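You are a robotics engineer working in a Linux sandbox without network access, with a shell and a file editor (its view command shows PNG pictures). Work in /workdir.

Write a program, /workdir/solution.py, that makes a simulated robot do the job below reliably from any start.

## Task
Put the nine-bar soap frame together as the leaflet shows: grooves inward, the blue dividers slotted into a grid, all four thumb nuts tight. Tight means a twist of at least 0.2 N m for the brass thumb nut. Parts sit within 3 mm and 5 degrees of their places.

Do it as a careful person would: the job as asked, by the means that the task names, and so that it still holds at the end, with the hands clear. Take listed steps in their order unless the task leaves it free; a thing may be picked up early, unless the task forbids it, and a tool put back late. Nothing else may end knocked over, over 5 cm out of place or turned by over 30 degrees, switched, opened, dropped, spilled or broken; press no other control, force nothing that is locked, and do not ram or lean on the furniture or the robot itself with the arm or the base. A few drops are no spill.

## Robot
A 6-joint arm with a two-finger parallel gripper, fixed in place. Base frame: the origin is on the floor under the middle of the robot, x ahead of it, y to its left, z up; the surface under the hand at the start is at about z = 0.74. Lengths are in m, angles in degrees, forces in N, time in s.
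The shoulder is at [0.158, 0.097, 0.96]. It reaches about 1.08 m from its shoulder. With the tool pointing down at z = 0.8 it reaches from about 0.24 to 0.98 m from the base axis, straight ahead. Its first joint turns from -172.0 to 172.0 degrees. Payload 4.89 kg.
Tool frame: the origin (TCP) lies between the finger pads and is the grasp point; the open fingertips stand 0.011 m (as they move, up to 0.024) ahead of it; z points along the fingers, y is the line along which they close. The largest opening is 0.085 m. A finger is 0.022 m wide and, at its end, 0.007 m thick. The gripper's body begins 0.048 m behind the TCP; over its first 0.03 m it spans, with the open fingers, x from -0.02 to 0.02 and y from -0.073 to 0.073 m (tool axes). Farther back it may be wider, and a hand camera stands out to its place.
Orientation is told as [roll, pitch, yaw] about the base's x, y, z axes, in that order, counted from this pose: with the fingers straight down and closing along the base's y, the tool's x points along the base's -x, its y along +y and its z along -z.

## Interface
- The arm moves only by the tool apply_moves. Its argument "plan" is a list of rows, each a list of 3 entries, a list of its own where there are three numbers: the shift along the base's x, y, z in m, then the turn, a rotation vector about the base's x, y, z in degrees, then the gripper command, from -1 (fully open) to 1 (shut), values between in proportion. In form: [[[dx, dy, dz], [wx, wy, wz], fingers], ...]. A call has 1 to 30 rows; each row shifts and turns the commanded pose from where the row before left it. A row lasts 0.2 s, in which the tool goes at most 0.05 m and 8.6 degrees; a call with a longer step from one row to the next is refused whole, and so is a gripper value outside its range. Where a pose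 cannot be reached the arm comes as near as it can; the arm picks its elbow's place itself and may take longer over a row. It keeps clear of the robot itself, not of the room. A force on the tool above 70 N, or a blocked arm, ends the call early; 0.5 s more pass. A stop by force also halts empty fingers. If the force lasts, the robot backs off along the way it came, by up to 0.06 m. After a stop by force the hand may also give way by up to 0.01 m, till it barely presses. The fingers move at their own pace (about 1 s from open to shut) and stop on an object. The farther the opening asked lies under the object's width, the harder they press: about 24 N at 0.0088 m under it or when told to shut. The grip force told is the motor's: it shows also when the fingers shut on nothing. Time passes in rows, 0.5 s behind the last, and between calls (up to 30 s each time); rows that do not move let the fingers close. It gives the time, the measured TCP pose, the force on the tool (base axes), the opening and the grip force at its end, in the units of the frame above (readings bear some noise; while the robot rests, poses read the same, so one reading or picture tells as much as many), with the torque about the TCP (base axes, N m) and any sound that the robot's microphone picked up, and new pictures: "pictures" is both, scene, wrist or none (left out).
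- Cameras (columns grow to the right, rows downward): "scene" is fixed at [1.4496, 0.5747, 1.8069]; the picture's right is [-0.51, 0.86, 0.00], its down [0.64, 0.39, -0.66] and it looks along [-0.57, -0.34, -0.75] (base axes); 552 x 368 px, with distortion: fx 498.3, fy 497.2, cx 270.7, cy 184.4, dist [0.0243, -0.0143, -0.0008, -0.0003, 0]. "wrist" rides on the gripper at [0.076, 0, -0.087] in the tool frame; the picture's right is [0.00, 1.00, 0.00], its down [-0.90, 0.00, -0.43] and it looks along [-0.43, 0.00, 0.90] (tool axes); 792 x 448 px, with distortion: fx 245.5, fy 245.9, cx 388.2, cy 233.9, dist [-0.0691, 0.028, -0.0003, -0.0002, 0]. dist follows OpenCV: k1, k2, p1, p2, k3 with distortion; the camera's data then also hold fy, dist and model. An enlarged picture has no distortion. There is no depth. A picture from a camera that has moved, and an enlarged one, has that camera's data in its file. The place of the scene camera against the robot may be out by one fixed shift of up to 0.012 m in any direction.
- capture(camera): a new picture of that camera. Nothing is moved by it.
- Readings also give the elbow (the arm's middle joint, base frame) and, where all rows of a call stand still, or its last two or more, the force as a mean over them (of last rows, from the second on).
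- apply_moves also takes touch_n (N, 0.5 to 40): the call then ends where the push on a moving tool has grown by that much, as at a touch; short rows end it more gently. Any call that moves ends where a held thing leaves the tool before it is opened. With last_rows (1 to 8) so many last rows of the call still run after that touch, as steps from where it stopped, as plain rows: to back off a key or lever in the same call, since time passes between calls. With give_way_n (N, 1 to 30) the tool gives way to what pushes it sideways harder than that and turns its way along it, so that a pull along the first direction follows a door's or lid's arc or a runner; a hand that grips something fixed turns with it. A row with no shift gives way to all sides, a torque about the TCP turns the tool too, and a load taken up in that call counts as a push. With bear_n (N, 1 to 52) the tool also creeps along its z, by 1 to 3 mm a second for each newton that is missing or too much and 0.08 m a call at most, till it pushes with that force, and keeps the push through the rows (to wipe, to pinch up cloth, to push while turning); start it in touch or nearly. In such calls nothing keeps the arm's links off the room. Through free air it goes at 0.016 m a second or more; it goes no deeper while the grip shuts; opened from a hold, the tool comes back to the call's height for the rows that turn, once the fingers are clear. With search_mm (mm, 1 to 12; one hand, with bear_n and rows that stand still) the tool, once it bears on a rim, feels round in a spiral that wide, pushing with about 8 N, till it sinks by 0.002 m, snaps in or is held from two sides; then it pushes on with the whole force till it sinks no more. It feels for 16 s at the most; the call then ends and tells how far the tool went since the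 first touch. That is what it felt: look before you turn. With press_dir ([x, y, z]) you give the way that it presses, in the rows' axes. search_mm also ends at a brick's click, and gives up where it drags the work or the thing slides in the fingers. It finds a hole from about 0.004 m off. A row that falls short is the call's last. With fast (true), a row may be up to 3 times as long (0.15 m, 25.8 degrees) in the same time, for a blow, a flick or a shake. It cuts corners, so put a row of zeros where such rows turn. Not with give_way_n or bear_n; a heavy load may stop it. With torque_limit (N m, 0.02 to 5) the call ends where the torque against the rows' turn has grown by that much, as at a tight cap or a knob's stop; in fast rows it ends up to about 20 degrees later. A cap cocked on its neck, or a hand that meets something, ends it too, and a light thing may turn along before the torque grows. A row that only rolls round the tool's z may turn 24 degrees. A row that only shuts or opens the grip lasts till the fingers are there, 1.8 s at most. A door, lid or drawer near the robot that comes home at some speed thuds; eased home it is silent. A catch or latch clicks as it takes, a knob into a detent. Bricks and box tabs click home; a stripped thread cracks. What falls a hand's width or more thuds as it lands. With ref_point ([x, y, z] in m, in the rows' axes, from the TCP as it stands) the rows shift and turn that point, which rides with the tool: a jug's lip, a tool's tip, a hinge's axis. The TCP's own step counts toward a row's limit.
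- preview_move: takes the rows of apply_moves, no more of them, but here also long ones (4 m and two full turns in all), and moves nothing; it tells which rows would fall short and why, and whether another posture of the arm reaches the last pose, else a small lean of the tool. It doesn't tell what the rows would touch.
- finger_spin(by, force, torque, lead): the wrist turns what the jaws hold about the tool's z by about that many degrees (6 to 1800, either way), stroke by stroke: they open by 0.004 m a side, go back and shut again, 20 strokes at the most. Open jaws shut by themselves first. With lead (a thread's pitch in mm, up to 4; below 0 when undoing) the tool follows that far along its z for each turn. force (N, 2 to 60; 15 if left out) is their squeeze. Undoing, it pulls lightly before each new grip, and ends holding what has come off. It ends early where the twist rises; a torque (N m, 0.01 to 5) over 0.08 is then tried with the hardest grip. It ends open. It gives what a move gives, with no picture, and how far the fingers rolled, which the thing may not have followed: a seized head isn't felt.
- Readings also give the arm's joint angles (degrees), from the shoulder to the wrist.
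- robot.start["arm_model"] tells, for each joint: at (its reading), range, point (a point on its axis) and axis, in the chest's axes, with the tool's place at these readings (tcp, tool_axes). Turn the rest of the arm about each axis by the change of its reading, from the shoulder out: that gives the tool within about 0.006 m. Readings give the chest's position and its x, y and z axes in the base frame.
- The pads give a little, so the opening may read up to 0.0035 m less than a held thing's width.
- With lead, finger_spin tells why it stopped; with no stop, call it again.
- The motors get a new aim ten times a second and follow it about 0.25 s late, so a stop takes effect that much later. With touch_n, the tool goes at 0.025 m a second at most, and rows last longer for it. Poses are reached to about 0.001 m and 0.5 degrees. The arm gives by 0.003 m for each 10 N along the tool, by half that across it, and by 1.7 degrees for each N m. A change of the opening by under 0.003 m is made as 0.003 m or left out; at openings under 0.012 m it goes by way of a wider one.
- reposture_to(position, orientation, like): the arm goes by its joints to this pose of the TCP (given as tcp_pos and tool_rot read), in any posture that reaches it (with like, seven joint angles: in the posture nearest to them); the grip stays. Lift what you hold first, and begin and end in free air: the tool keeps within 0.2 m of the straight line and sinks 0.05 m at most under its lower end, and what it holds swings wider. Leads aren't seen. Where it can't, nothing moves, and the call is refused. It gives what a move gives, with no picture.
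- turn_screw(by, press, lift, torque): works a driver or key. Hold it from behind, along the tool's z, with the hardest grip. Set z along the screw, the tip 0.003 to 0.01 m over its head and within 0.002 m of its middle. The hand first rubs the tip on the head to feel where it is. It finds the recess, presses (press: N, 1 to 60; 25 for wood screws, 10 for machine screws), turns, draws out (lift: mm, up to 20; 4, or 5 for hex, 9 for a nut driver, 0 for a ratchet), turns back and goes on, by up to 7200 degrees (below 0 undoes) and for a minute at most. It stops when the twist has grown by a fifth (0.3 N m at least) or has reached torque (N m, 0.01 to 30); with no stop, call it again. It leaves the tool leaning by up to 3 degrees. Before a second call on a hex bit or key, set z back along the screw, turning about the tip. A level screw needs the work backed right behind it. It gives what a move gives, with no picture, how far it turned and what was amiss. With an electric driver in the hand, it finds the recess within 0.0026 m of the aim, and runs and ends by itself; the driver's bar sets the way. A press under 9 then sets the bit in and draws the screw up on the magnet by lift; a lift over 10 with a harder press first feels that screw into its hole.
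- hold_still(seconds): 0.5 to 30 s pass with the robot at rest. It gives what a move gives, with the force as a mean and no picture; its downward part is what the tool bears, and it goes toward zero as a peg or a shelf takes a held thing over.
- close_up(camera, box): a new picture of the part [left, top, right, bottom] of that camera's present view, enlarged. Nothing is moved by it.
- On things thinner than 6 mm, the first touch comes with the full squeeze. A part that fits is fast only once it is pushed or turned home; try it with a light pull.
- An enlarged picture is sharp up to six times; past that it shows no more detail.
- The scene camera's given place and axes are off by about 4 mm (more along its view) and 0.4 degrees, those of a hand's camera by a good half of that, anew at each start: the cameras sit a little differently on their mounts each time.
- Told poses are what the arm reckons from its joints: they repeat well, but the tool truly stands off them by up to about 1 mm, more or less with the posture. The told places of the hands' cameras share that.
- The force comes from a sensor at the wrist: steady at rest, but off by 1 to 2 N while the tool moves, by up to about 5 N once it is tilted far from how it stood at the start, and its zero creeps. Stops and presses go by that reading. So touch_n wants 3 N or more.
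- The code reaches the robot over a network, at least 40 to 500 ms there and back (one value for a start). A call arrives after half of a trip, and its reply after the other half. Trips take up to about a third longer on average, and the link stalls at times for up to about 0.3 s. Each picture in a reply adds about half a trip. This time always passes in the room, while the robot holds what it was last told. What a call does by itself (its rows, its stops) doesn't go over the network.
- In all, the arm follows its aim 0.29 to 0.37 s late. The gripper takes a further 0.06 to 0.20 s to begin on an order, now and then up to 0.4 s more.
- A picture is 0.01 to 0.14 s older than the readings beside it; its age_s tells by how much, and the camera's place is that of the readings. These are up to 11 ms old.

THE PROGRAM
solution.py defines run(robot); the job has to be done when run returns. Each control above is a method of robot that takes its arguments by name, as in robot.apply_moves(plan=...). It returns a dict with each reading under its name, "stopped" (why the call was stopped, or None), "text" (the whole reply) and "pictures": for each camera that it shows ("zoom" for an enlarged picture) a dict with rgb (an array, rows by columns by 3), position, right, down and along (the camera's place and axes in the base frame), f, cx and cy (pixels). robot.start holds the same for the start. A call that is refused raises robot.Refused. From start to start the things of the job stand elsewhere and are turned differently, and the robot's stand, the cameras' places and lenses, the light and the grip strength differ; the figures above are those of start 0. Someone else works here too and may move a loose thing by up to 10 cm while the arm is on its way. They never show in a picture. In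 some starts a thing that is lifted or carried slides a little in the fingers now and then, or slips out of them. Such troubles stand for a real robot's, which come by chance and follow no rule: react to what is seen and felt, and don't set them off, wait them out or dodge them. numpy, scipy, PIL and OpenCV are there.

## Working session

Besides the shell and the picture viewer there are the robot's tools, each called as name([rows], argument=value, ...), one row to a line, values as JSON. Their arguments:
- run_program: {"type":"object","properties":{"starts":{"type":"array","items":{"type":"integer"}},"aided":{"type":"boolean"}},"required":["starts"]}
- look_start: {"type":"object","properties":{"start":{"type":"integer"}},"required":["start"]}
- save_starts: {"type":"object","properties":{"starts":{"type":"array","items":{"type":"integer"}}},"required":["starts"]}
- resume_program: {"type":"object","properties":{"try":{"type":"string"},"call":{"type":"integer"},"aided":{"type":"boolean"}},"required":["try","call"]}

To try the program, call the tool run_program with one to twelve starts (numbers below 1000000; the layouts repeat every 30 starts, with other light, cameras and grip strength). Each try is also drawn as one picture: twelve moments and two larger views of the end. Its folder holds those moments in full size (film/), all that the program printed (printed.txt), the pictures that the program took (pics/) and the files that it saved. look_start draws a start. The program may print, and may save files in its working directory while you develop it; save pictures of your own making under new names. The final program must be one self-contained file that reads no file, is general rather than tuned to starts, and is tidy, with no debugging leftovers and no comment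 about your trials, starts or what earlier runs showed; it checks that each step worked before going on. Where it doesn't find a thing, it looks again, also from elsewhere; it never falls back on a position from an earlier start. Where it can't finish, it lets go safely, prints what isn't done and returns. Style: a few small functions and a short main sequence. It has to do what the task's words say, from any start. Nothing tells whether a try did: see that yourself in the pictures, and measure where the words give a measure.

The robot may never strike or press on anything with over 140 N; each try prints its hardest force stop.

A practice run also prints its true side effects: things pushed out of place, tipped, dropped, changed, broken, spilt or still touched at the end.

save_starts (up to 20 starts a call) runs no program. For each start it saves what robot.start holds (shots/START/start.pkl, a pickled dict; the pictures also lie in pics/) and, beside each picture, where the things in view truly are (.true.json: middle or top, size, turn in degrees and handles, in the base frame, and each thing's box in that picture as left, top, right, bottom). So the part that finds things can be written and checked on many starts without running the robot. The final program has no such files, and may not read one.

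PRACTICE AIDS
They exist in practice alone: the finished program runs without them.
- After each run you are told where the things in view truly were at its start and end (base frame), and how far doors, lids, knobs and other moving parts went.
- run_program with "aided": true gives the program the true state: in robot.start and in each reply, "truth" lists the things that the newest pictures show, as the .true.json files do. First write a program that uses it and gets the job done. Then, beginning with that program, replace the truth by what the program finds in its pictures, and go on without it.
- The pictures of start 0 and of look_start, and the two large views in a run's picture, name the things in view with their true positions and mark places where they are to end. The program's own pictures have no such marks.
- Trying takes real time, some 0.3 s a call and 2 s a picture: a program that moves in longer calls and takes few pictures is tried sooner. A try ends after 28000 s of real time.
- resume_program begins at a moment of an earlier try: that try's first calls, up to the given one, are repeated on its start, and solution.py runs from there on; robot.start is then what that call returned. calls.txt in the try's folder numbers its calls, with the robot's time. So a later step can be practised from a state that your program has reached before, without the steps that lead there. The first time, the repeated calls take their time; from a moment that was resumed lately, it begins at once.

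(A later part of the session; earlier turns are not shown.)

```bash
cd /workdir/dev; cat p1_geom.py p2_shapes.py
```

```text
"""Assembles the nine-bar soap frame: long walls, end walls, dividers, thumb nuts.

Every part is found by fitting its known edges to camera pictures. Poses are 4x4 matrices in the
robot's base frame; a part's own frame lies in the middle of its top face, x along its length and
y toward its grooves.
"""
import re
from collections import Counter
from dataclasses import dataclass
from functools import lru_cache
from itertools import product

import cv2
import numpy as np
from scipy.ndimage import gaussian_filter1d, map_coordinates
from scipy.optimize import least_squares
from scipy.spatial import cKDTree
from scipy.spatial.transform import Rotation

MM = 0.001
TABLE_Z = 0.74
UP = np.array([0.0, 0.0, 1.0])


# ---------------------------------------------------------------- poses

def pose(position=(0, 0, 0), turn=(0, 0, 0)):
    """The pose with this position and this rotation vector in degrees."""
    matrix = np.eye(4)
    matrix[:3, :3] = Rotation.from_rotvec(turn, degrees=True).as_matrix()
    matrix[:3, 3] = position
    return matrix


def level(x, y, z, yaw=0.0):
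    return pose((x, y, z), (0, 0, yaw))


def moved(matrix, shift, turn=(0, 0, 0)):
    """The pose shifted, and turned about its own origin, along the base's axes."""
    return pose(place_of(matrix) + shift, turn) @ pose(-place_of(matrix)) @ matrix


def place_of(matrix):
    return matrix[:3, 3]


def turn_of(matrix):
    return Rotation.from_matrix(matrix[:3, :3]).as_rotvec(degrees=True)


def yaw_of(matrix):
    return np.degrees(np.arctan2(matrix[1, 0], matrix[0, 0]))


def tilt_of(matrix):
    return np.degrees(np.arccos(np.clip(abs(matrix[2, 2]), 0, 1)))


def is_level(matrix):
    return matrix[2, 2] > 0 and tilt_of(matrix) < 0.3


def carry(matrix, points):
    return np.asarray(points) @ matrix[:3, :3].T + matrix[:3, 3]


def inverse(matrix):
    return np.linalg.inv(matrix)


def unit(vectors):
    return vectors / (np.linalg.norm(vectors, axis=-1, keepdims=True) + 1e-12)


def dot(a, b):
    return np.sum(a * b, axis=-1)


def through(corners, step):
    """Points, at most a step apart, along the line through the corners."""
    corners = np.asarray(corners, float)
    return np.vstack([np.linspace(a, b, int(np.linalg.norm(b - a) / step) + 2) for a, b in zip(corners, corners[1:])])


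def compass(count):
    """Level directions, evenly all round."""
    angles = np.linspace(0, 2 * np.pi, count, endpoint=False)
    return np.stack([np.cos(angles), np.sin(angles), 0 * angles], axis=1)


def wrapped(angle, period=360.0):
    return (angle + period / 2) % period - period / 2


@dataclass
class Box:
    """A solid block: the pose of its middle and its half sizes."""
    pose: np.ndarray
    half: np.ndarray

    def distance(self, points):
        beyond = np.abs(carry(inverse(self.pose), points)) - self.half
        return np.linalg.norm(np.maximum(beyond, 0), axis=-1) + np.minimum(beyond.max(axis=-1), 0)

    def surface(self, step=3 * MM):
        """A grid of points on all its faces."""
        ticks = [np.linspace(-half, half, int(2 * half / step) + 2) for half in self.half]
        faces = [np.meshgrid(*ticks[:axis], ticks[axis][[0, -1]], *ticks[axis + 1:]) for axis in range(3)]
        return carry(self.pose, np.vstack([np.stack(face, axis=-1).reshape(-1, 3) for face in faces]))

    def turned(self, turn):
        """The same block with its axes named anew, after this turn."""
        return Box(self.pose @ pose(turn=turn), np.abs(Rotation.from_rotvec(turn, degrees=True).inv().apply(self.half)))

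    def hides(self, eye, points):
        """Which of the points lie behind the block, seen from the eye."""
        back = inverse(self.pose)
        start = carry(back, eye)
        ray = carry(back, points) - start + 1e-12
        ends = np.stack([(-self.half - start) / ray, (self.half - start) / ray])
        enter, leave = ends.min(axis=0).max(axis=-1), ends.max(axis=0).min(axis=-1)
        return (enter < leave) & (leave > 0) & (enter < 1 - 4 * MM / np.linalg.norm(ray, axis=-1))


def block(frame, xs, ys, zs):
    """The block that spans these ranges, in mm, along the axes of the frame."""
    spans = np.array([xs, ys, zs]) * MM
    return Box(frame @ pose(spans.mean(axis=1)), np.abs(spans[:, 1] - spans[:, 0]) / 2)


# ---------------------------------------------------------------- the parts of the kit (mm)

STUDS = [(x, y) for x in (-131, 131) for y in (-88, 88)]
STUD_HEIGHT, THREAD, PITCH = 62, 6.5, 1.0
TIGHT, TIGHT_ENOUGH = 0.35, 0.21  # N m: the twist aimed at, and the least that will do
TURNED_UP = 0.45  # A face that looks upward by this much is lit well enough to stand out.
BRIGHT, DARK = (0.33, 0.34, 0.33), (-0.33, -0.34, -0.33)
PALE_BLUE, BLUE, BRASS, PINK = (-0.25, 0.25, 1.0), (-1.0, 0.0, 1.0), (0.8, 0.5, -1.0), (1.0, -2.0, 1.0)


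def edge(a, b, rounding=0.0, face=UP):
    """Sample rows [point, direction, outward, face normal, rounding] of the edge from a to b.

    The face lies to the left of the edge, seen along its normal from outside.
    """
    a, b = np.array(a, float), np.array(b, float)
    count = max(4, int(np.linalg.norm(b - a) / 3))
    along = unit(b - a)
    points = a + np.linspace(0, 1, count + 2)[1:-1, None] * (b - a)
    rest = np.concatenate([along, np.cross(along, face), face, [rounding * MM]])
    return np.hstack([points * MM, np.tile(rest, (count, 1))])


def outline(corners, rounding=0.0):
    """The edges of a top face with these corners, given anticlockwise."""
    return np.vstack([edge((*a, 0), (*b, 0), rounding) for a, b in zip(corners, corners[1:] + corners[:1])])


def circle(centre, radius, count, rounding=0.0, hole=False, face=UP):
    spokes = compass(count)
    outward = -spokes if hole else spokes
    return np.hstack([(centre + radius * spokes) * MM, np.cross(face, outward), outward,
                      np.tile([*face, rounding * MM], (count, 1))])


def strip_top(left, right, left_rounding, right_rounding):
    """The edges of a stretch of a divider's top between two chamfered ends."""
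    return np.vstack([edge((left + 2, -1.5, 0), (right - 2, -1.5, 0), 0.2),
                      edge((right - 2, 1.5, 0), (left + 2, 1.5, 0), 0.2),
                      edge((right, -1.5, 0), (right, 1.5, 0), right_rounding),
                      edge((left, 1.5, 0), (left, -1.5, 0), left_rounding)])


def rectangle(left, right, width):
    return [(left, -width / 2), (right, -width / 2), (right, width / 2), (left, width / 2)]


def grooved(length, width, grooves):
    """The corners of a wall's top, with grooves (middle, width, depth) in its +y side."""
    corners = rectangle(-length / 2, length / 2, width)
    for middle, wide, deep in sorted(grooves + [(-m, w, d) for m, w, d in grooves], reverse=True):
        corners[-1:-1] = [(middle + wide / 2, width / 2), (middle + wide / 2, width / 2 - deep),
                          (middle - wide / 2, width / 2 - deep), (middle - wide / 2, width / 2)]
    return corners


def edges_at(face, edges):
    """The edge samples of a top face, moved to a face with this pose."""
    return np.hstack([carry(face, edges[:, :3]), *(edges[:, k:k + 3] @ face[:3, :3].T for k in (3, 6, 9)), edges[:, 12:]])


def sides(length, width, height, slots=(), turn=90):
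    """The edges of both broad faces. Slots are cut from the top, or with a turn of -90 from the bottom."""
    face = pose((0, 0, -height * MM / 2), (turn, 0, 0)) @ pose((0, 0, width * MM / 2))
    edges = outline(grooved(length, height, list(slots)), 0.3)
    return np.vstack([edges_at(level(0, 0, 0, yaw) @ face, edges) for yaw in (0, 180)])


def nut_face(boss):
    """The rim and the bore of a thumb nut, from a side on which its middle stands out by this much."""
    return np.vstack([circle((0, 0, -boss), 12.7, 48, 1.4), circle((0, 0, 0), 3.3, 24, hole=True)])


@dataclass(eq=False)
class Shape:
    """A kind of part.

    Each of its colours weighs the channels so that it may be brighter than what borders it. rest is the
    height of its top as it waits on the table, and entry how far it goes down from first meeting the frame.
    """
    name: str
    size: tuple
    colours: tuple
    edges: np.ndarray
    rest: float
    seats: list = ()
    entry: float = 0.0


def opposite_seats(x, y, z, yaw):
    return [level(0, 0, 0, side) @ level(x * MM, y * MM, z * MM, yaw) for side in (0, 180)]


BASE = Shape("frame base", (290, 200, 16), (DARK,),
             np.vstack([outline(rectangle(-145, 145, 200), 1.0),
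                        *(circle((x, y, STUD_HEIGHT), 2.0, 16, hole=True) for x, y in STUDS)]), 16)
LONG_WALL = Shape("long wall", (290, 20, 50), (BRIGHT,),
                  np.vstack([outline(grooved(290, 20, [(112.5, 16.5, 5), (35, 4.6, 4)]), 0.4),
                             *(circle((x, 0, 0), 3.75, 16, hole=True) for x in (-131, 131)), sides(290, 20, 50)]),
                  50, opposite_seats(0, -88, 50, 0), 62)
END_WALL = Shape("end wall", (164, 15, 50), (BRIGHT,),
                 np.vstack([outline(grooved(164, 15, [(26, 4.6, 4)]), 0.4), sides(164, 15, 50)]),
                 50, opposite_seats(112.5, 0, 50, 90), 50)
LONG_DIVIDER = Shape("long divider", (216, 3, 64), (PALE_BLUE, BLUE),
                     np.vstack([strip_top(-108, -37.3, 3, 2.2), strip_top(-32.7, 32.7, 2.2, 2.2),
                                strip_top(37.3, 108, 2.2, 3), sides(216, 3, 64, [(35, 4.6, 32)])]),
                     72, opposite_seats(0, -26, 64, 0), 50)
SHORT_DIVIDER = Shape("short divider", (162, 3, 64), (PALE_BLUE, BLUE),
                      np.vstack([strip_top(-81, 81, 3, 3), sides(162, 3, 64, [(26, 4.6, 32)], -90)]),
                      72, opposite_seats(35, 0, 64, 90), 64)
NUT = Shape("thumb nut", (26, 26, 16), (BRASS, BRIGHT),
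            np.vstack([nut_face(0), edges_at(pose((0, 0, -16 * MM), (0, 180, 0)), nut_face(6))]),
            16, [level(x * MM, y * MM, 66 * MM) for x, y in STUDS], 12)
LEAFLET_FOOT = Shape("leaflet's foot", (420, 2, 2), (BRIGHT,), edge((-210, 0, 0), (210, 0, 0)), 0)
LEAFLET = Shape("leaflet", (500, 297, 2), (), None, 0)
HOLDER = Shape("divider holder", (140, 132, 24), (), None, 24)
LEAFLET_SLOPE, SOAP_HEIGHT = 63, 60

WALLS, DIVIDERS = (LONG_WALL, END_WALL), (LONG_DIVIDER, SHORT_DIVIDER)
KIT = (*WALLS, *DIVIDERS, NUT)


@dataclass(eq=False)
class Part:
    """A thing of the kit.

    While it is held, grip is its pose in the tool's frame, width what it measures between the fingers, and home
    the pose it was taken from; square tells whether it stood level in them. Once fitted, seat is its pose on the base.
    """
    shape: Shape
    pose: np.ndarray
    grip: np.ndarray = None
    width: float = 0.0
    home: np.ndarray = None
    square: bool = False
    seat: np.ndarray = None
    tight: bool = False

    def box(self):
        length, width, height = self.shape.size
        return block(self.pose, (-length / 2, length / 2), (-width / 2, width / 2), (-height, 0))

    def middle(self):
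        return place_of(self.box().pose)

    def shows_a_face(self):
        return (self.shape.edges[:, 9:12] @ self.pose[2, :3]).max() > (0.99 if self.shape is NUT else TURNED_UP)

    def flipped(self, turn):
        """The part as it would be, turned about its middle."""
        middle = pose((0, 0, -self.shape.size[2] * MM / 2))
        return Part(self.shape, self.pose @ middle @ pose(turn=turn) @ inverse(middle))

    def corners(self, margin, heights=(0,)):
        """The corners of its top face, widened by the margin, at these heights over it (mm)."""
        xs, ys = ((-size / 2 - margin, size / 2 + margin) for size in self.shape.size[:2])
        return carry(self.pose, np.array(list(product(xs, ys, heights))) * MM)
```

```bash
cd /workdir/dev; cat p6_plan.py
```

```text
# ---------------------------------------------------------------- choosing a grasp

LIFT = 0.065
PAD, PLAY = 11, 6  # mm: half the width of a finger, and the room between an open finger and the part
MOST_LEAN, MOST_LEAN_AT_REST = 72, 62


def fingertip(gap):
    """How far (mm) the fingertips stand ahead of the TCP when each is this far from the middle."""
    return np.sqrt(57 ** 2 - (gap - 5) ** 2) - 32.5


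@lru_cache
def hand_points(opening):
    """Points on the outside of the gripper and its camera, in the tool's frame."""
    gap = opening / MM / 2
    tip = fingertip(gap)
    finger = through([(PAD, gap, tip), (PAD, gap + 7, tip), (PAD, gap + 13, tip - 37), (20, gap + 31, tip - 48),
                      (20, gap + 31, tip - 58), (20, 68, -75), (38, 45, -95)], 4)
    outline = np.vstack([finger, through([(20, gap + 13, -48), (20, 0, -48), (38, 0, -85)], 6)])
    camera = list(product(range(56, 100, 8), range(-32, 40, 8), [-72]))
    return np.vstack([camera, *(outline * (x, y, 1) for x in (-1, -0.5, 0, 0.5, 1) for y in (-1, 1))]) * MM


def backed(tool, distance):
    return tool @ pose((0, 0, -distance))


def lean_of(tool):
    return np.degrees(np.arccos(np.clip(-tool[2, 2], -1, 1)))


def aligned(part):
    """How shut fingers hold a part that has this pose in the tool's frame: centred, and flat between the pads."""
    if part.shape is NUT:
        part = part.flipped((0, 0, np.degrees(np.arctan2(-part.pose[1, 0], part.pose[1, 1]))))
    if part.shape in WALLS and part.pose[2, 2] > 0.3:
        part = part.flipped((0, 180, 0))
    axis = np.abs(part.pose[1, :3]).argmax()
    turn = np.degrees(np.cross(part.pose[:3, axis] * np.sign(part.pose[1, axis]), (0, 1, 0)))
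    return pose(part.middle() * (1, 0, 1), turn) @ pose(-part.middle()) @ part.pose


@dataclass
class Grasp:
    """Takes a block from its top by its y sides: shifted along it, leant across it by tip and along it by rake.

    A tipped grasp hooks the block's upper edge, and the closing fingers roll the block into line with them.
    """
    box: Box
    along: float
    tip: float
    rake: float

    def lean(self):
        tip, rake = np.radians([self.tip, self.rake])
        backward = np.sin(rake), -np.cos(rake) * np.sin(tip), np.cos(rake) * np.cos(tip)
        return np.degrees(np.arccos(np.clip(self.box.pose[2, :3] @ backward, -1, 1)))

    def effort(self):
        return 0.65 * abs(self.tip) + 0.35 * self.lean() + 0.2 * abs(self.along)

    def width(self):
        return 2 * self.box.half[1]

    def hooked_edge(self):
        return self.box.pose @ pose(self.box.half * (0, np.copysign(1, self.tip), 1) + (self.along * MM, 0, 0))

    def hand(self):
        """The tool's pose and its opening."""
        _, width, height = 2 * self.box.half / MM
        angles = np.radians(np.abs([self.tip, self.rake]))
        (cos_tip, cos_rake), (sin_tip, sin_rake) = np.cos(angles), np.sin(angles)
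        depth = min(31 - 0.3 * abs(self.tip), (height - 3) * cos_tip - (width + PLAY + 7 * cos_tip) * sin_tip)
        gap = ((width + PLAY + depth * sin_tip) / cos_tip + PLAY) / 2
        pads = np.array([0, -np.copysign(gap - PLAY, self.tip), PAD * (cos_rake + sin_rake) - depth]) * MM
        tool = self.hooked_edge() @ pose(turn=(self.tip, 0, 0)) @ pose(pads, (0, self.rake, 0)) @ POINTING_DOWN
        return backed(tool, (fingertip(gap) - PAD) * MM), 2 * gap * MM

    def grip(self, part, tool):
        """The pose that the part gets in the frame of this tool."""
        edge = self.hooked_edge()
        return aligned(Part(part.shape, inverse(tool) @ edge @ pose(turn=(self.tip, 0, 0)) @ inverse(edge) @ part.pose))


def grasps_of(part):
    """The ways to take a part as it lies: a nut across its diameter, a bar by its faces or by its edges."""
    if part.shape is NUT:
        (x, y, _), tilt = part.pose[:3, 2], tilt_of(part.pose)
        yaws = np.degrees(np.arctan2(y, x)) + (np.arange(0, 360, 15) if tilt < 8 else np.array([0, 180]))
        half = part.box().half + 5 * MM * np.sin(np.radians(tilt)) * UP
        return [Grasp(Box(level(*part.middle(), yaw), half), along, 0, rake)
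                for yaw, along, rake in product(yaws, (0,) if tilt < 8 else (-8, 0, 8), range(-60, 61, 5))]
    grasps = []
    for roll, yaw in product((0, 90, 180, -90), (0, 180)):
        box = part.box().turned((roll, 0, 0)).turned((0, 0, yaw))
        by_faces, faces_up = roll % 180 == 0, box.pose[2, 2] > 0.8
        alongs, tips, rakes = range(-45, 46, 15), [0], range(-48, 49, 6)
        if by_faces and part.shape in DIVIDERS:
            alongs = (-15, 50, -55) if part.shape is LONG_DIVIDER else (0, -52, 52)
            tips, rakes = ([0], range(-21, 22, 3)) if faces_up else (range(-50, 51, 5), [0])
        elif by_faces and faces_up:
            tips, rakes = range(-44, 45, 4), range(-30, 31, 6)
        elif part.shape in WALLS:
            tips = (-8, -4, 0, 4, 8)
        grasps += [Grasp(box, *choice) for choice in product(alongs, tips, rakes)]
    return [grasp for grasp in grasps if grasp.lean() < MOST_LEAN]


def stances(shape):
    """The poses in which a part can rest on the origin, each with a price for the steps that then remain.

    A regrasp turns a part by a quarter: a wall from flat to on end to upright, a nut from upside down to
    its side, where it is let go just over the table, to upright. A divider that lies flat on a narrow ledge
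    can be scooped up by its faces.
    """
    on_end, flat = [(0, 90, 0), (0, -90, 0)], [(90, 0, 0), (-90, 0, 0)]
    nearer, farther = (on_end, flat) if shape in WALLS else (on_end, [(0, 180, 0)]) if shape is NUT else (flat, [])
    half, found = np.multiply(shape.size, MM / 2), []
    for price, turns in ((0, [(0, 0, 0)]), (100, nearer), (200, farther)):
        drop = 3.4 * MM * (shape is NUT and price == 100)
        found += [(price, pose((np.abs(pose(turn=turn)[2, :3]) @ half + drop) * UP, turn) @ pose(half * UP))
                  for turn in turns]
    return found


def outlook(stances, grip, opening):
    """The price of the best of the stances into which a part can be brought with this grip."""
    tools = [(price, place @ inverse(grip)) for price, place in stances]
    return min((price + 0.35 * lean_of(tool) for price, tool in tools
                if lean_of(tool) < MOST_LEAN_AT_REST and carry(tool, hand_points(opening))[:, 2].min() > 0),
               default=np.inf)


@dataclass
class Obstacles:
    """A tree of points on the things to keep away from, and the base, which like the table may be all but touched."""
    tree: cKDTree
    base: Box

    def gaps(self, points, most):
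        return np.minimum(self.tree.query(points, distance_upper_bound=most)[0], most)

    def room(self, arm, tool, opening):
        """How far the hand and the wrist keep from them."""
        hand, links = carry(tool, hand_points(opening)), arm.posture(tool).links
        return min(self.gaps(hand, 0.02).min(), 3 * min(hand[:, 2].min() - TABLE_Z, self.base.distance(hand).min()),
                   self.gaps(links, 0.07).min() - LINK_RADIUS - 5 * MM)


def tightness(arm, tool, opening, part, obstacles):
    """The price of bringing the open hand in to this pose, round the part."""
    tools = [backed(tool, distance) for distance in (0, 0.015, 0.035, LIFT)]
    if not all(arm.posture(tool).is_possible() for tool in tools):
        return np.inf
    if part.shape is not NUT and part.box().distance(carry(tool, hand_points(opening))).min() < 3 * MM:
        return np.inf
    room = min(obstacles.room(arm, tool, opening) for tool in tools) / MM
    tightness.room = room  #DBG
    return 0.5 * max(12 - room, 0) + 10 * max(6 - room, 0) if room > 1.5 else np.inf


def best_grasp(arm, part, obstacles, surcharge):
    """The price of the cheapest grasp, with what has to follow it and the surcharge on its grip; and that grasp."""
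    least, best, rests = np.inf, None, stances(part.shape)
    for grasp in sorted(grasps_of(part), key=Grasp.effort):
        if grasp.effort() >= least:
            break
        tool, opening = grasp.hand()
        grip = grasp.grip(part, tool)
        price = grasp.effort() + outlook(rests, grip, grasp.width() + 2 * PLAY * MM)
        if price < least:
            price += tightness(arm, tool, opening, part, obstacles)
        if price < least and (price := price + surcharge(grip)) < least:
            least, best = price, grasp
            best.room, best.cost = tightness.room, price  #DBG
    return least, best


def fingertips_on(spot, yaw, lean):
    """The pose in which the lowest edge of the shut fingers lies on this spot."""
    tool = hand_down((0, 0, 0), yaw, lean)
    points = carry(tool, hand_points(0))
    return moved(tool, spot - points[points[:, 2] < points[:, 2].min() + 1 * MM].mean(axis=0))


def best_drag(arm, part, obstacles):
    """A pose of the shut hand just over a part, and the shift by which it is best dragged; or None for both."""
    points, up = part.box().surface(0.01), np.abs(part.pose[2, :3]).argmax()
    if part.shape in DIVIDERS and abs(part.pose[2, 1]) < TURNED_UP:
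        return None, None

    def room(shift):
        gaps = obstacles.gaps(points + shift, 0.06)
        beyond = max(np.linalg.norm(part.middle() + shift - arm.shoulder) - 0.8, 0)
        return 2 * min(gaps.min(), 0.02) + gaps.mean() - beyond

    alongs = (0, -0.2, 0.2, -0.4, 0.4) if up and part.shape is not NUT else (0,)
    leans = [(0, 0, 0), *(angle * way for angle in (20, 40, 55, 68) for way in compass(4))]
    touches = []
    for along, yaw, lean in product(alongs, range(0, 360, 30), leans):
        spot = carry(part.box().pose, (along * part.shape.size[0] * MM, 0, 0)) + (part.box().half[up] + 5 * MM) * UP
        tool = fingertips_on(spot, yaw, lean)
        touches.append((100 * abs(along) + lean_of(tool) + tightness(arm, tool, 0, part, obstacles), tool))
    ways = [length * way for length in (0.02, 0.04, 0.06) for way in compass(12)]
    for way in sorted(ways, key=lambda way: -room(way) - room(way / 2) / 2 - room(way / 5) / 2):
        for price, tool in sorted(touches, key=lambda touch: touch[0]):
            dragged = Part(part.shape, moved(part.pose, way))
            if price < np.inf and tightness(arm, moved(tool, way), 0, dragged, obstacles) < np.inf:
                return tool, way
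    return None, None
```

```bash
cd /workdir/dev; cat p7_bench.py
```

```text
# ---------------------------------------------------------------- what lies on the table

ON_TABLE = (5, 5, 0.01, 0.01, 0.01, 3)
ANY_WAY = (2, 2, 3, 1, 2, 1)
MATCH = 0.4


class Trouble(Exception):
    """A step did not work."""


def best_way_round(views, part, others=(), reach=4 * MM):
    """Fits a part that may have slid on the table; a standing wall is tried with its grooves to either side."""
    ways = [part.flipped((0, 0, yaw)) for yaw in ((0, 180) if part.shape in WALLS and is_level(part.pose) else (0,))]
    spread = (*ON_TABLE[:5], 0.01 if part.shape is NUT else ON_TABLE[5])
    matches = [fit(views, [way], spread, reach, others, pose(part.middle())) for way in ways]
    best = np.argmax([match.mean() for match in matches])
    part.pose = ways[best].pose
    return matches[best].min()


def mottle(view, base):
    """How uneven the picture is where the base's plain dark top would be."""
    shades = from_above(view, carry(base.pose, grid_about((0, 0), 0.08, 0.01, 0))).mean(axis=-1)
    return shades.std() / shades.mean()


def soap_points(views, centre, others):
    """Points on top of the pink soap bars that lie about the kit."""
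    top = grid_about(centre, 0.6, 4 * MM, TABLE_Z + SOAP_HEIGHT * MM)
    pink, other = False, False
    for view, points in product(views, (top, top - (SOAP_HEIGHT - 5) * MM * UP)):
        colours, shown = from_above(view, points), view.shows(points, others)
        is_pink = colours @ np.float32(PINK) > 0.07 * colours.sum(axis=-1) + 5
        pink, other = pink | (shown & is_pink & (points is top)), other | (shown & ~is_pink)
    return top[pink & ~other]


def find_leaflet(views, base):
    """The leaflet's face, which leans back from its foot beside the base, in a list; or an empty list."""
    found = []
    for side in (0, 180):
        spot = base.pose @ level(0, 0, 0, side) @ pose((0, 0.28, 0))
        found += search(views, LEAFLET_FOOT, place_of(spot), 0.15, 3 * MM, others=[base.box()],
                        yaws=yaw_of(spot) + np.arange(-16, 17), most=1)
    found.sort(key=lambda hit: -hit[0])
    note('leaflet', [(round(float(f[0]), 2), show(f[1].pose @ pose((0, .0965, 0)))) for f in found])  #DBG
    face = pose(turn=(LEAFLET_SLOPE, 0, 0)) @ pose((0, LEAFLET.size[1] * MM / 2, 0))
    return [Part(LEAFLET, foot.pose @ face) for _, foot in found[:1]]


class Bench:
    """The base, the parts fitted to it, the parts that wait, and what else stands in the way."""

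    def __init__(self, robot):
        self.arm = Arm(robot)
        self.eye = Eye(self.arm)
        self.base, self.fitted, self.loose, self.held, self.misses = None, [], [], None, 0
        self.leaflet, self.holder, self.soap, self.places = [], [], np.zeros((0, 3)), []

    @property
    def frame(self):
        return [self.base, *self.fitted]

    def free_seats(self, shape):
        return [seat for seat in shape.seats if not any(part.seat is seat for part in self.fitted)]

    def waiting(self, shape):
        return [part for part in self.loose if part.shape is shape]

    def missing(self, shape):
        in_hand = self.held is not None and self.held.shape is shape
        return len(self.free_seats(shape)) - len(self.waiting(shape)) - in_hand

    def boxes(self, but=None):
        return [part.box() for part in self.frame + self.loose if part is not but]

    def obstacles(self, but=None):
        studs = [(x * MM, y * MM, z * MM) for x, y in STUDS for z in range(2, STUD_HEIGHT + 1, 3)]
        boxes = [part.box() for part in self.fitted + self.loose + self.leaflet + self.holder if part is not but]
        boxes.append(Part(BASE, moved(self.base.pose, -7 * MM * UP)).box())
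        points = np.vstack([self.soap, carry(self.base.pose, studs), *(box.surface() for box in boxes)])
        return Obstacles(cKDTree(points), self.base.box())

    def is_clear(self, tool, obstacles):
        """Tells whether the hand and what it holds keep away from all things, and above the kit unless with a nut."""
        points = carry(tool, hand_points(self.held.width if self.held else self.arm.opening))
        if self.held:
            points = np.vstack([points, Part(self.held.shape, tool @ self.held.grip).box().surface(0.01)])
        floor = NUT_Z if self.held and self.held.shape is NUT else CLEAR_Z
        return (points[:, 2].min() > floor and obstacles.gaps(points, 0.02).min() > 12 * MM
                and obstacles.gaps(self.arm.posture(tool).links, 0.07).min() > LINK_RADIUS)

    def travel(self, goal):
        """Goes up as far as is needed to clear everything, across, and down to the goal."""
        arm, obstacles = self.arm, self.obstacles()
        for height in np.arange(min(arm.aim[2, 3], goal[2, 3]), 1.2, 0.01):
            corners = [arm.within_reach(moved(tool, (height - tool[2, 3]) * UP)) if tool[2, 3] < height else tool
                       for tool in (arm.aim, goal)]
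            if all(self.is_clear(tool, obstacles) for tool in [corners[0], *arm.path(*corners, 0.015)]):
                break
        if height > max(0.93, arm.aim[2, 3], goal[2, 3]): note('  high', height)  #DBG
        stopped = arm.move(*corners, goal, step=0.02 if self.held else 0.04)
        if stopped == FELL_SHORT:
            stopped = arm.move(corners[1], goal, step=0.02)
        if stopped:
            raise Trouble(f"the arm was stopped on its way: {stopped}")

    def look(self, points=None):
        """A picture from the hand, in which what it holds counts as blocking the view."""
        view = self.eye.look(points)
        if self.held:
            view.blockers.append(Part(self.held.shape, self.arm.tool @ self.held.grip).box())
        return view

    def looks_from(self, stations, z, points=None, centre=None):
        """Pictures from over these stations (x, y and the hand's yaw, along the base's axes) round it or a centre."""
        centre = place_of(self.base.pose) if centre is None else centre
        swing = self.arm.posture(hand_down(centre, 0)).swing
        base = level(*centre, swing + wrapped(yaw_of(self.base.pose) - swing, 180))
        if self.arm.posture(self.arm.aim).roll > 0:
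            stations = stations[::-1]
        views = []
        for x, y, yaw in stations:
            self.travel(self.arm.within_reach(hand_down((*carry(base, (x, y, 0))[:2], z), yaw_of(base) + yaw)))
            views.append(self.look(points))
        return views

    def overview(self, centre=None, points=None):
        return self.looks_from([(0, 0, 90), (0, 0, 0), (0, 0, -90)], OVER_LEAFLET_Z, points, centre)

    def frame_points(self):
        return self.base.corners(5, (0, STUD_HEIGHT))

    def find_base(self):
        """Finds the base in the scene's picture, and then from above. Returns the views from above, or None."""
        scene = View(self.arm.robot.capture(camera="scene")["pictures"]["scene"])
        hits = search([scene], BASE, self.arm.shoulder + (0.25, 0, 0), 0.9, 6 * MM)
        guesses = [part for _, part in sorted(hits, key=lambda hit: mottle(scene, hit[1]) - hit[0])]
        for self.base in ([self.base] if self.base else []) + guesses:
            views = self.overview()
            for _, self.base in search(views[-1:], BASE, place_of(self.base.pose), 0.13, 3 * MM, most=1):
                if fit(views[-1:], [self.base], (5, 5, 5, 0.01, 0.01, 3), 5 * MM).min() > MATCH:
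                    self.base.pose[2, 3] = TABLE_Z + BASE.rest * MM
                    return views
        return None

    def calibrate(self, high):
        """Fits the mount of the hand's camera to these views of the base and to closer ones."""
        low = self.looks_from([(0.04, 0, 90), (-0.02, 0, 0), (-0.04, 0, -90)], LOW_LOOK_Z, self.frame_points())
        for reach in (8 * MM, 2 * MM):
            fit(high + low, [self.base], ON_TABLE, reach, calibrate=True)
        match = min(match_of([view], [self.base]).mean() for view in high + low)
        note('calibrated', round(match, 2), show(self.base.pose), change_of(low[0].mount))  #DBG
        self.eye.mount = low[0].mount if match > 0.3 else np.eye(4)
        return match > 0.3

    def survey(self):
        """Finds the base, calibrates the hand's camera on it, and finds all the rest."""
        for _ in range(3):
            self.arm.rise_to(OVER_LEAFLET_Z)
            if (views := self.find_base()) and self.calibrate(views):
                break
        else:
            raise Trouble("the frame's base was not found")
        self.leaflet = find_leaflet(views, self.base)
        self.take_stock(views, self.find_standing, (*WALLS, NUT))
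        self.find_holder(views)
        self.soap = soap_points(views, place_of(self.base.pose), self.boxes())
        self.places = [place_of(part.pose) for part in self.loose if part.shape not in DIVIDERS]

    def find_holder(self, views):
        """Finds the dividers, which hide each other from afar, from right above them; and so their holder."""
        for _, guess in self.sightings(views, LONG_DIVIDER, 0.48)[:3]:
            close = self.overview(guess.middle(), guess.corners(125))
            for shape in DIVIDERS:
                self.find_standing(close, shape, 0.12, guess.middle())
            if dividers := [part for part in self.loose if part.shape in DIVIDERS]:
                x, y, _ = np.mean([part.middle() for part in dividers], axis=0)
                self.holder = [Part(HOLDER, level(x, y, TABLE_Z + HOLDER.rest * MM, yaw_of(dividers[0].pose)))]
                return

    def take_stock(self, views, find, shapes=KIT):
        """Looks for the parts that are missing: in these views, and then from all round the base."""
        for station in [None, (0.25, 0, 0), (-0.25, 0, 0), (0, 0.2, 0), (0, -0.2, 0)]:
            views = self.overview(carry(self.base.pose, station)) if station else views
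            for shape in shapes:
                find(views, shape)
            if not any(self.missing(shape) for shape in shapes):
                break

    def find_lost(self, place):
        """Looks for the parts that are missing, however they lie, and first round this place."""
        if any(self.missing(shape) for shape in KIT):
            self.take_stock(self.overview(place), self.find_strays)

    def forget_moved(self, views):
        """Follows the loose parts in the views, and forgets those that are no longer there."""
        for part in list(self.loose):
            others = self.boxes(but=part) + [leaflet.box() for leaflet in self.leaflet]
            showing = [view for view in views if view.shows(place_of(part.pose)[None], others)[0]]
            if len(showing) > 1 and part.shows_a_face() and best_way_round(showing, part, others) < MATCH:
                note('moved', part.shape.name, show(part.pose))  #DBG
                self.loose.remove(part)

    def find_strays(self, views, shape):
        """Adds the unknown parts of this shape, however they lie; each is borne out by closer pictures."""
        while self.missing(shape) > 0:
            known = self.fitted + self.loose + self.leaflet
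            part = stray_part(views, shape, place_of(self.eye.tool_in(views[1])), 0.4, known)
            if part:
                close = self.overview(part.middle(), part.corners(25, (15, -15 - shape.size[2])))
                part = stray_part(close, shape, part.middle(), 0.05, known)
            if not part:
                break
            come_to_rest(part)
            self.adopt(part)

    def adopt(self, part):
        """Counts a part that has fallen into its seat as fitted, and any other as loose."""
        for seat in self.free_seats(part.shape):
            place = self.base.pose @ seat
            x, y, z, *turn = change_of(inverse(place) @ part.pose)
            askew = np.hypot(*turn[:2]) > 8 or (part.shape is not NUT and abs(turn[2]) > 5)
            if part.shape in DIVIDERS:
                askew = tilt_of(part.pose) > 8 or abs(wrapped(yaw_of(part.pose) - yaw_of(place), 180)) > 5
            if np.hypot(x, y) < 4 and z < 10 and not askew:
                part.seat, part.pose = seat, place
        (self.loose if part.seat is None else self.fitted).append(part)
        note('found', part.shape.name, part.middle() / MM, turn_of(part.pose), 'SEATED' * (part.seat is not None))  #DBG

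    def sightings(self, views, shape, half, centre=None):
        """Where the views seem to show a standing part that isn't known yet, as (score, Part), best first."""
        centre = place_of(self.eye.tool_in(views[0])) if centre is None else centre
        screen, found = [part.box() for part in self.leaflet], []
        for score, part in search(views, shape, centre, half, 2 * MM, others=screen, most=14):
            if all(other.box().distance(part.box().surface(0.01)).min() > 2 * MM for other in self.fitted + self.loose):
                shifts = (0, -8, 8, -16, 16) if shape in DIVIDERS else (0,)
                trials = [Part(shape, part.pose @ pose((shift * MM, 0, 0))) for shift in shifts]
                matches = [best_way_round(views, trial, self.boxes()) for trial in trials]
                found.append((score + max(matches), trials[np.argmax(matches)]))
        found.sort(key=lambda hit: -hit[0])
        note('search', shape.name, [(round(float(score), 2), show(part.pose)) for score, part in found[:self.missing(shape) + 1]])  #DBG
        return found

    def find_standing(self, views, shape, half=0.48, centre=None):
        """Adds the missing parts of this shape that stand as they were laid out."""
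        if self.missing(shape) > 0:
            hits = self.sightings(views, shape, half, centre)[:self.missing(shape)]
            self.loose += [part for score, part in hits if score > (1.33 if shape in (END_WALL, NUT) else 1.1)]

    def refit_frame(self, views):
        """Follows the frame as a whole and then each part in its play. Returns how well the whole matches."""
        before = self.base.pose  #DBG
        match = fit(views, self.frame, (3, 3, 0.5, 0.02, 0.02, 1), 3 * MM, [part.box() for part in self.loose])
        note('frame', match, change_of(inverse(before) @ self.base.pose))  #DBG
        for part in self.fitted if match.max() > MATCH else ():
            before = part.pose  #DBG
            fit(views, [part], (0.5, 0.5, 0.05, 0.01, 0.01, 0.2), 1.5 * MM, self.boxes(but=part))
            note('   ', part.shape.name, change_of(inverse(before) @ part.pose)[[0, 1, 5]], change_of(inverse(self.base.pose @ part.seat) @ part.pose)[[0, 1, 2, 5]])  #DBG
        return match

    def shift_frame(self, motion):
        for part in self.frame:
            part.pose = motion @ part.pose

    def find_frame(self, views):
        """Follows the frame to where it now stands, even if it has been moved."""
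        mark = (self.fitted or [self.base])[0]
        last = mark.pose
        if self.refit_frame(views).min() > MATCH:
            return
        for _, guess in search(views, mark.shape, place_of(last), 0.15, 3 * MM, z=last[2, 3],
                               yaws=yaw_of(last) + np.arange(-45, 46)):
            self.shift_frame(guess.pose @ inverse(mark.pose))
            if self.refit_frame(views).min() > MATCH:
                return
        self.shift_frame(last @ inverse(mark.pose))
        raise Trouble("the frame is not to be seen")

    def seat_pose(self, shape, seat):
        """Where a part belongs: its ends follow the grooves of the walls as these really stand."""
        place = self.base.pose @ seat
        guides = [part for part in self.fitted if part.shape is (END_WALL if shape is LONG_DIVIDER else LONG_WALL)]
        if shape in (LONG_WALL, NUT):
            return place
        ends = []
        for end in carry(place, [(side * shape.size[0] * MM / 2, 0, 0) for side in (-1, 1)]):
            guide = min(guides, key=lambda part: part.box().distance(end))
            ends.append(carry(guide.pose @ inverse(self.base.pose @ guide.seat), end))
        x, y, _ = ends[1] - ends[0]
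        return level(*np.mean(ends, axis=0)[:2], place[2, 3], np.degrees(np.arctan2(y, x)))
```

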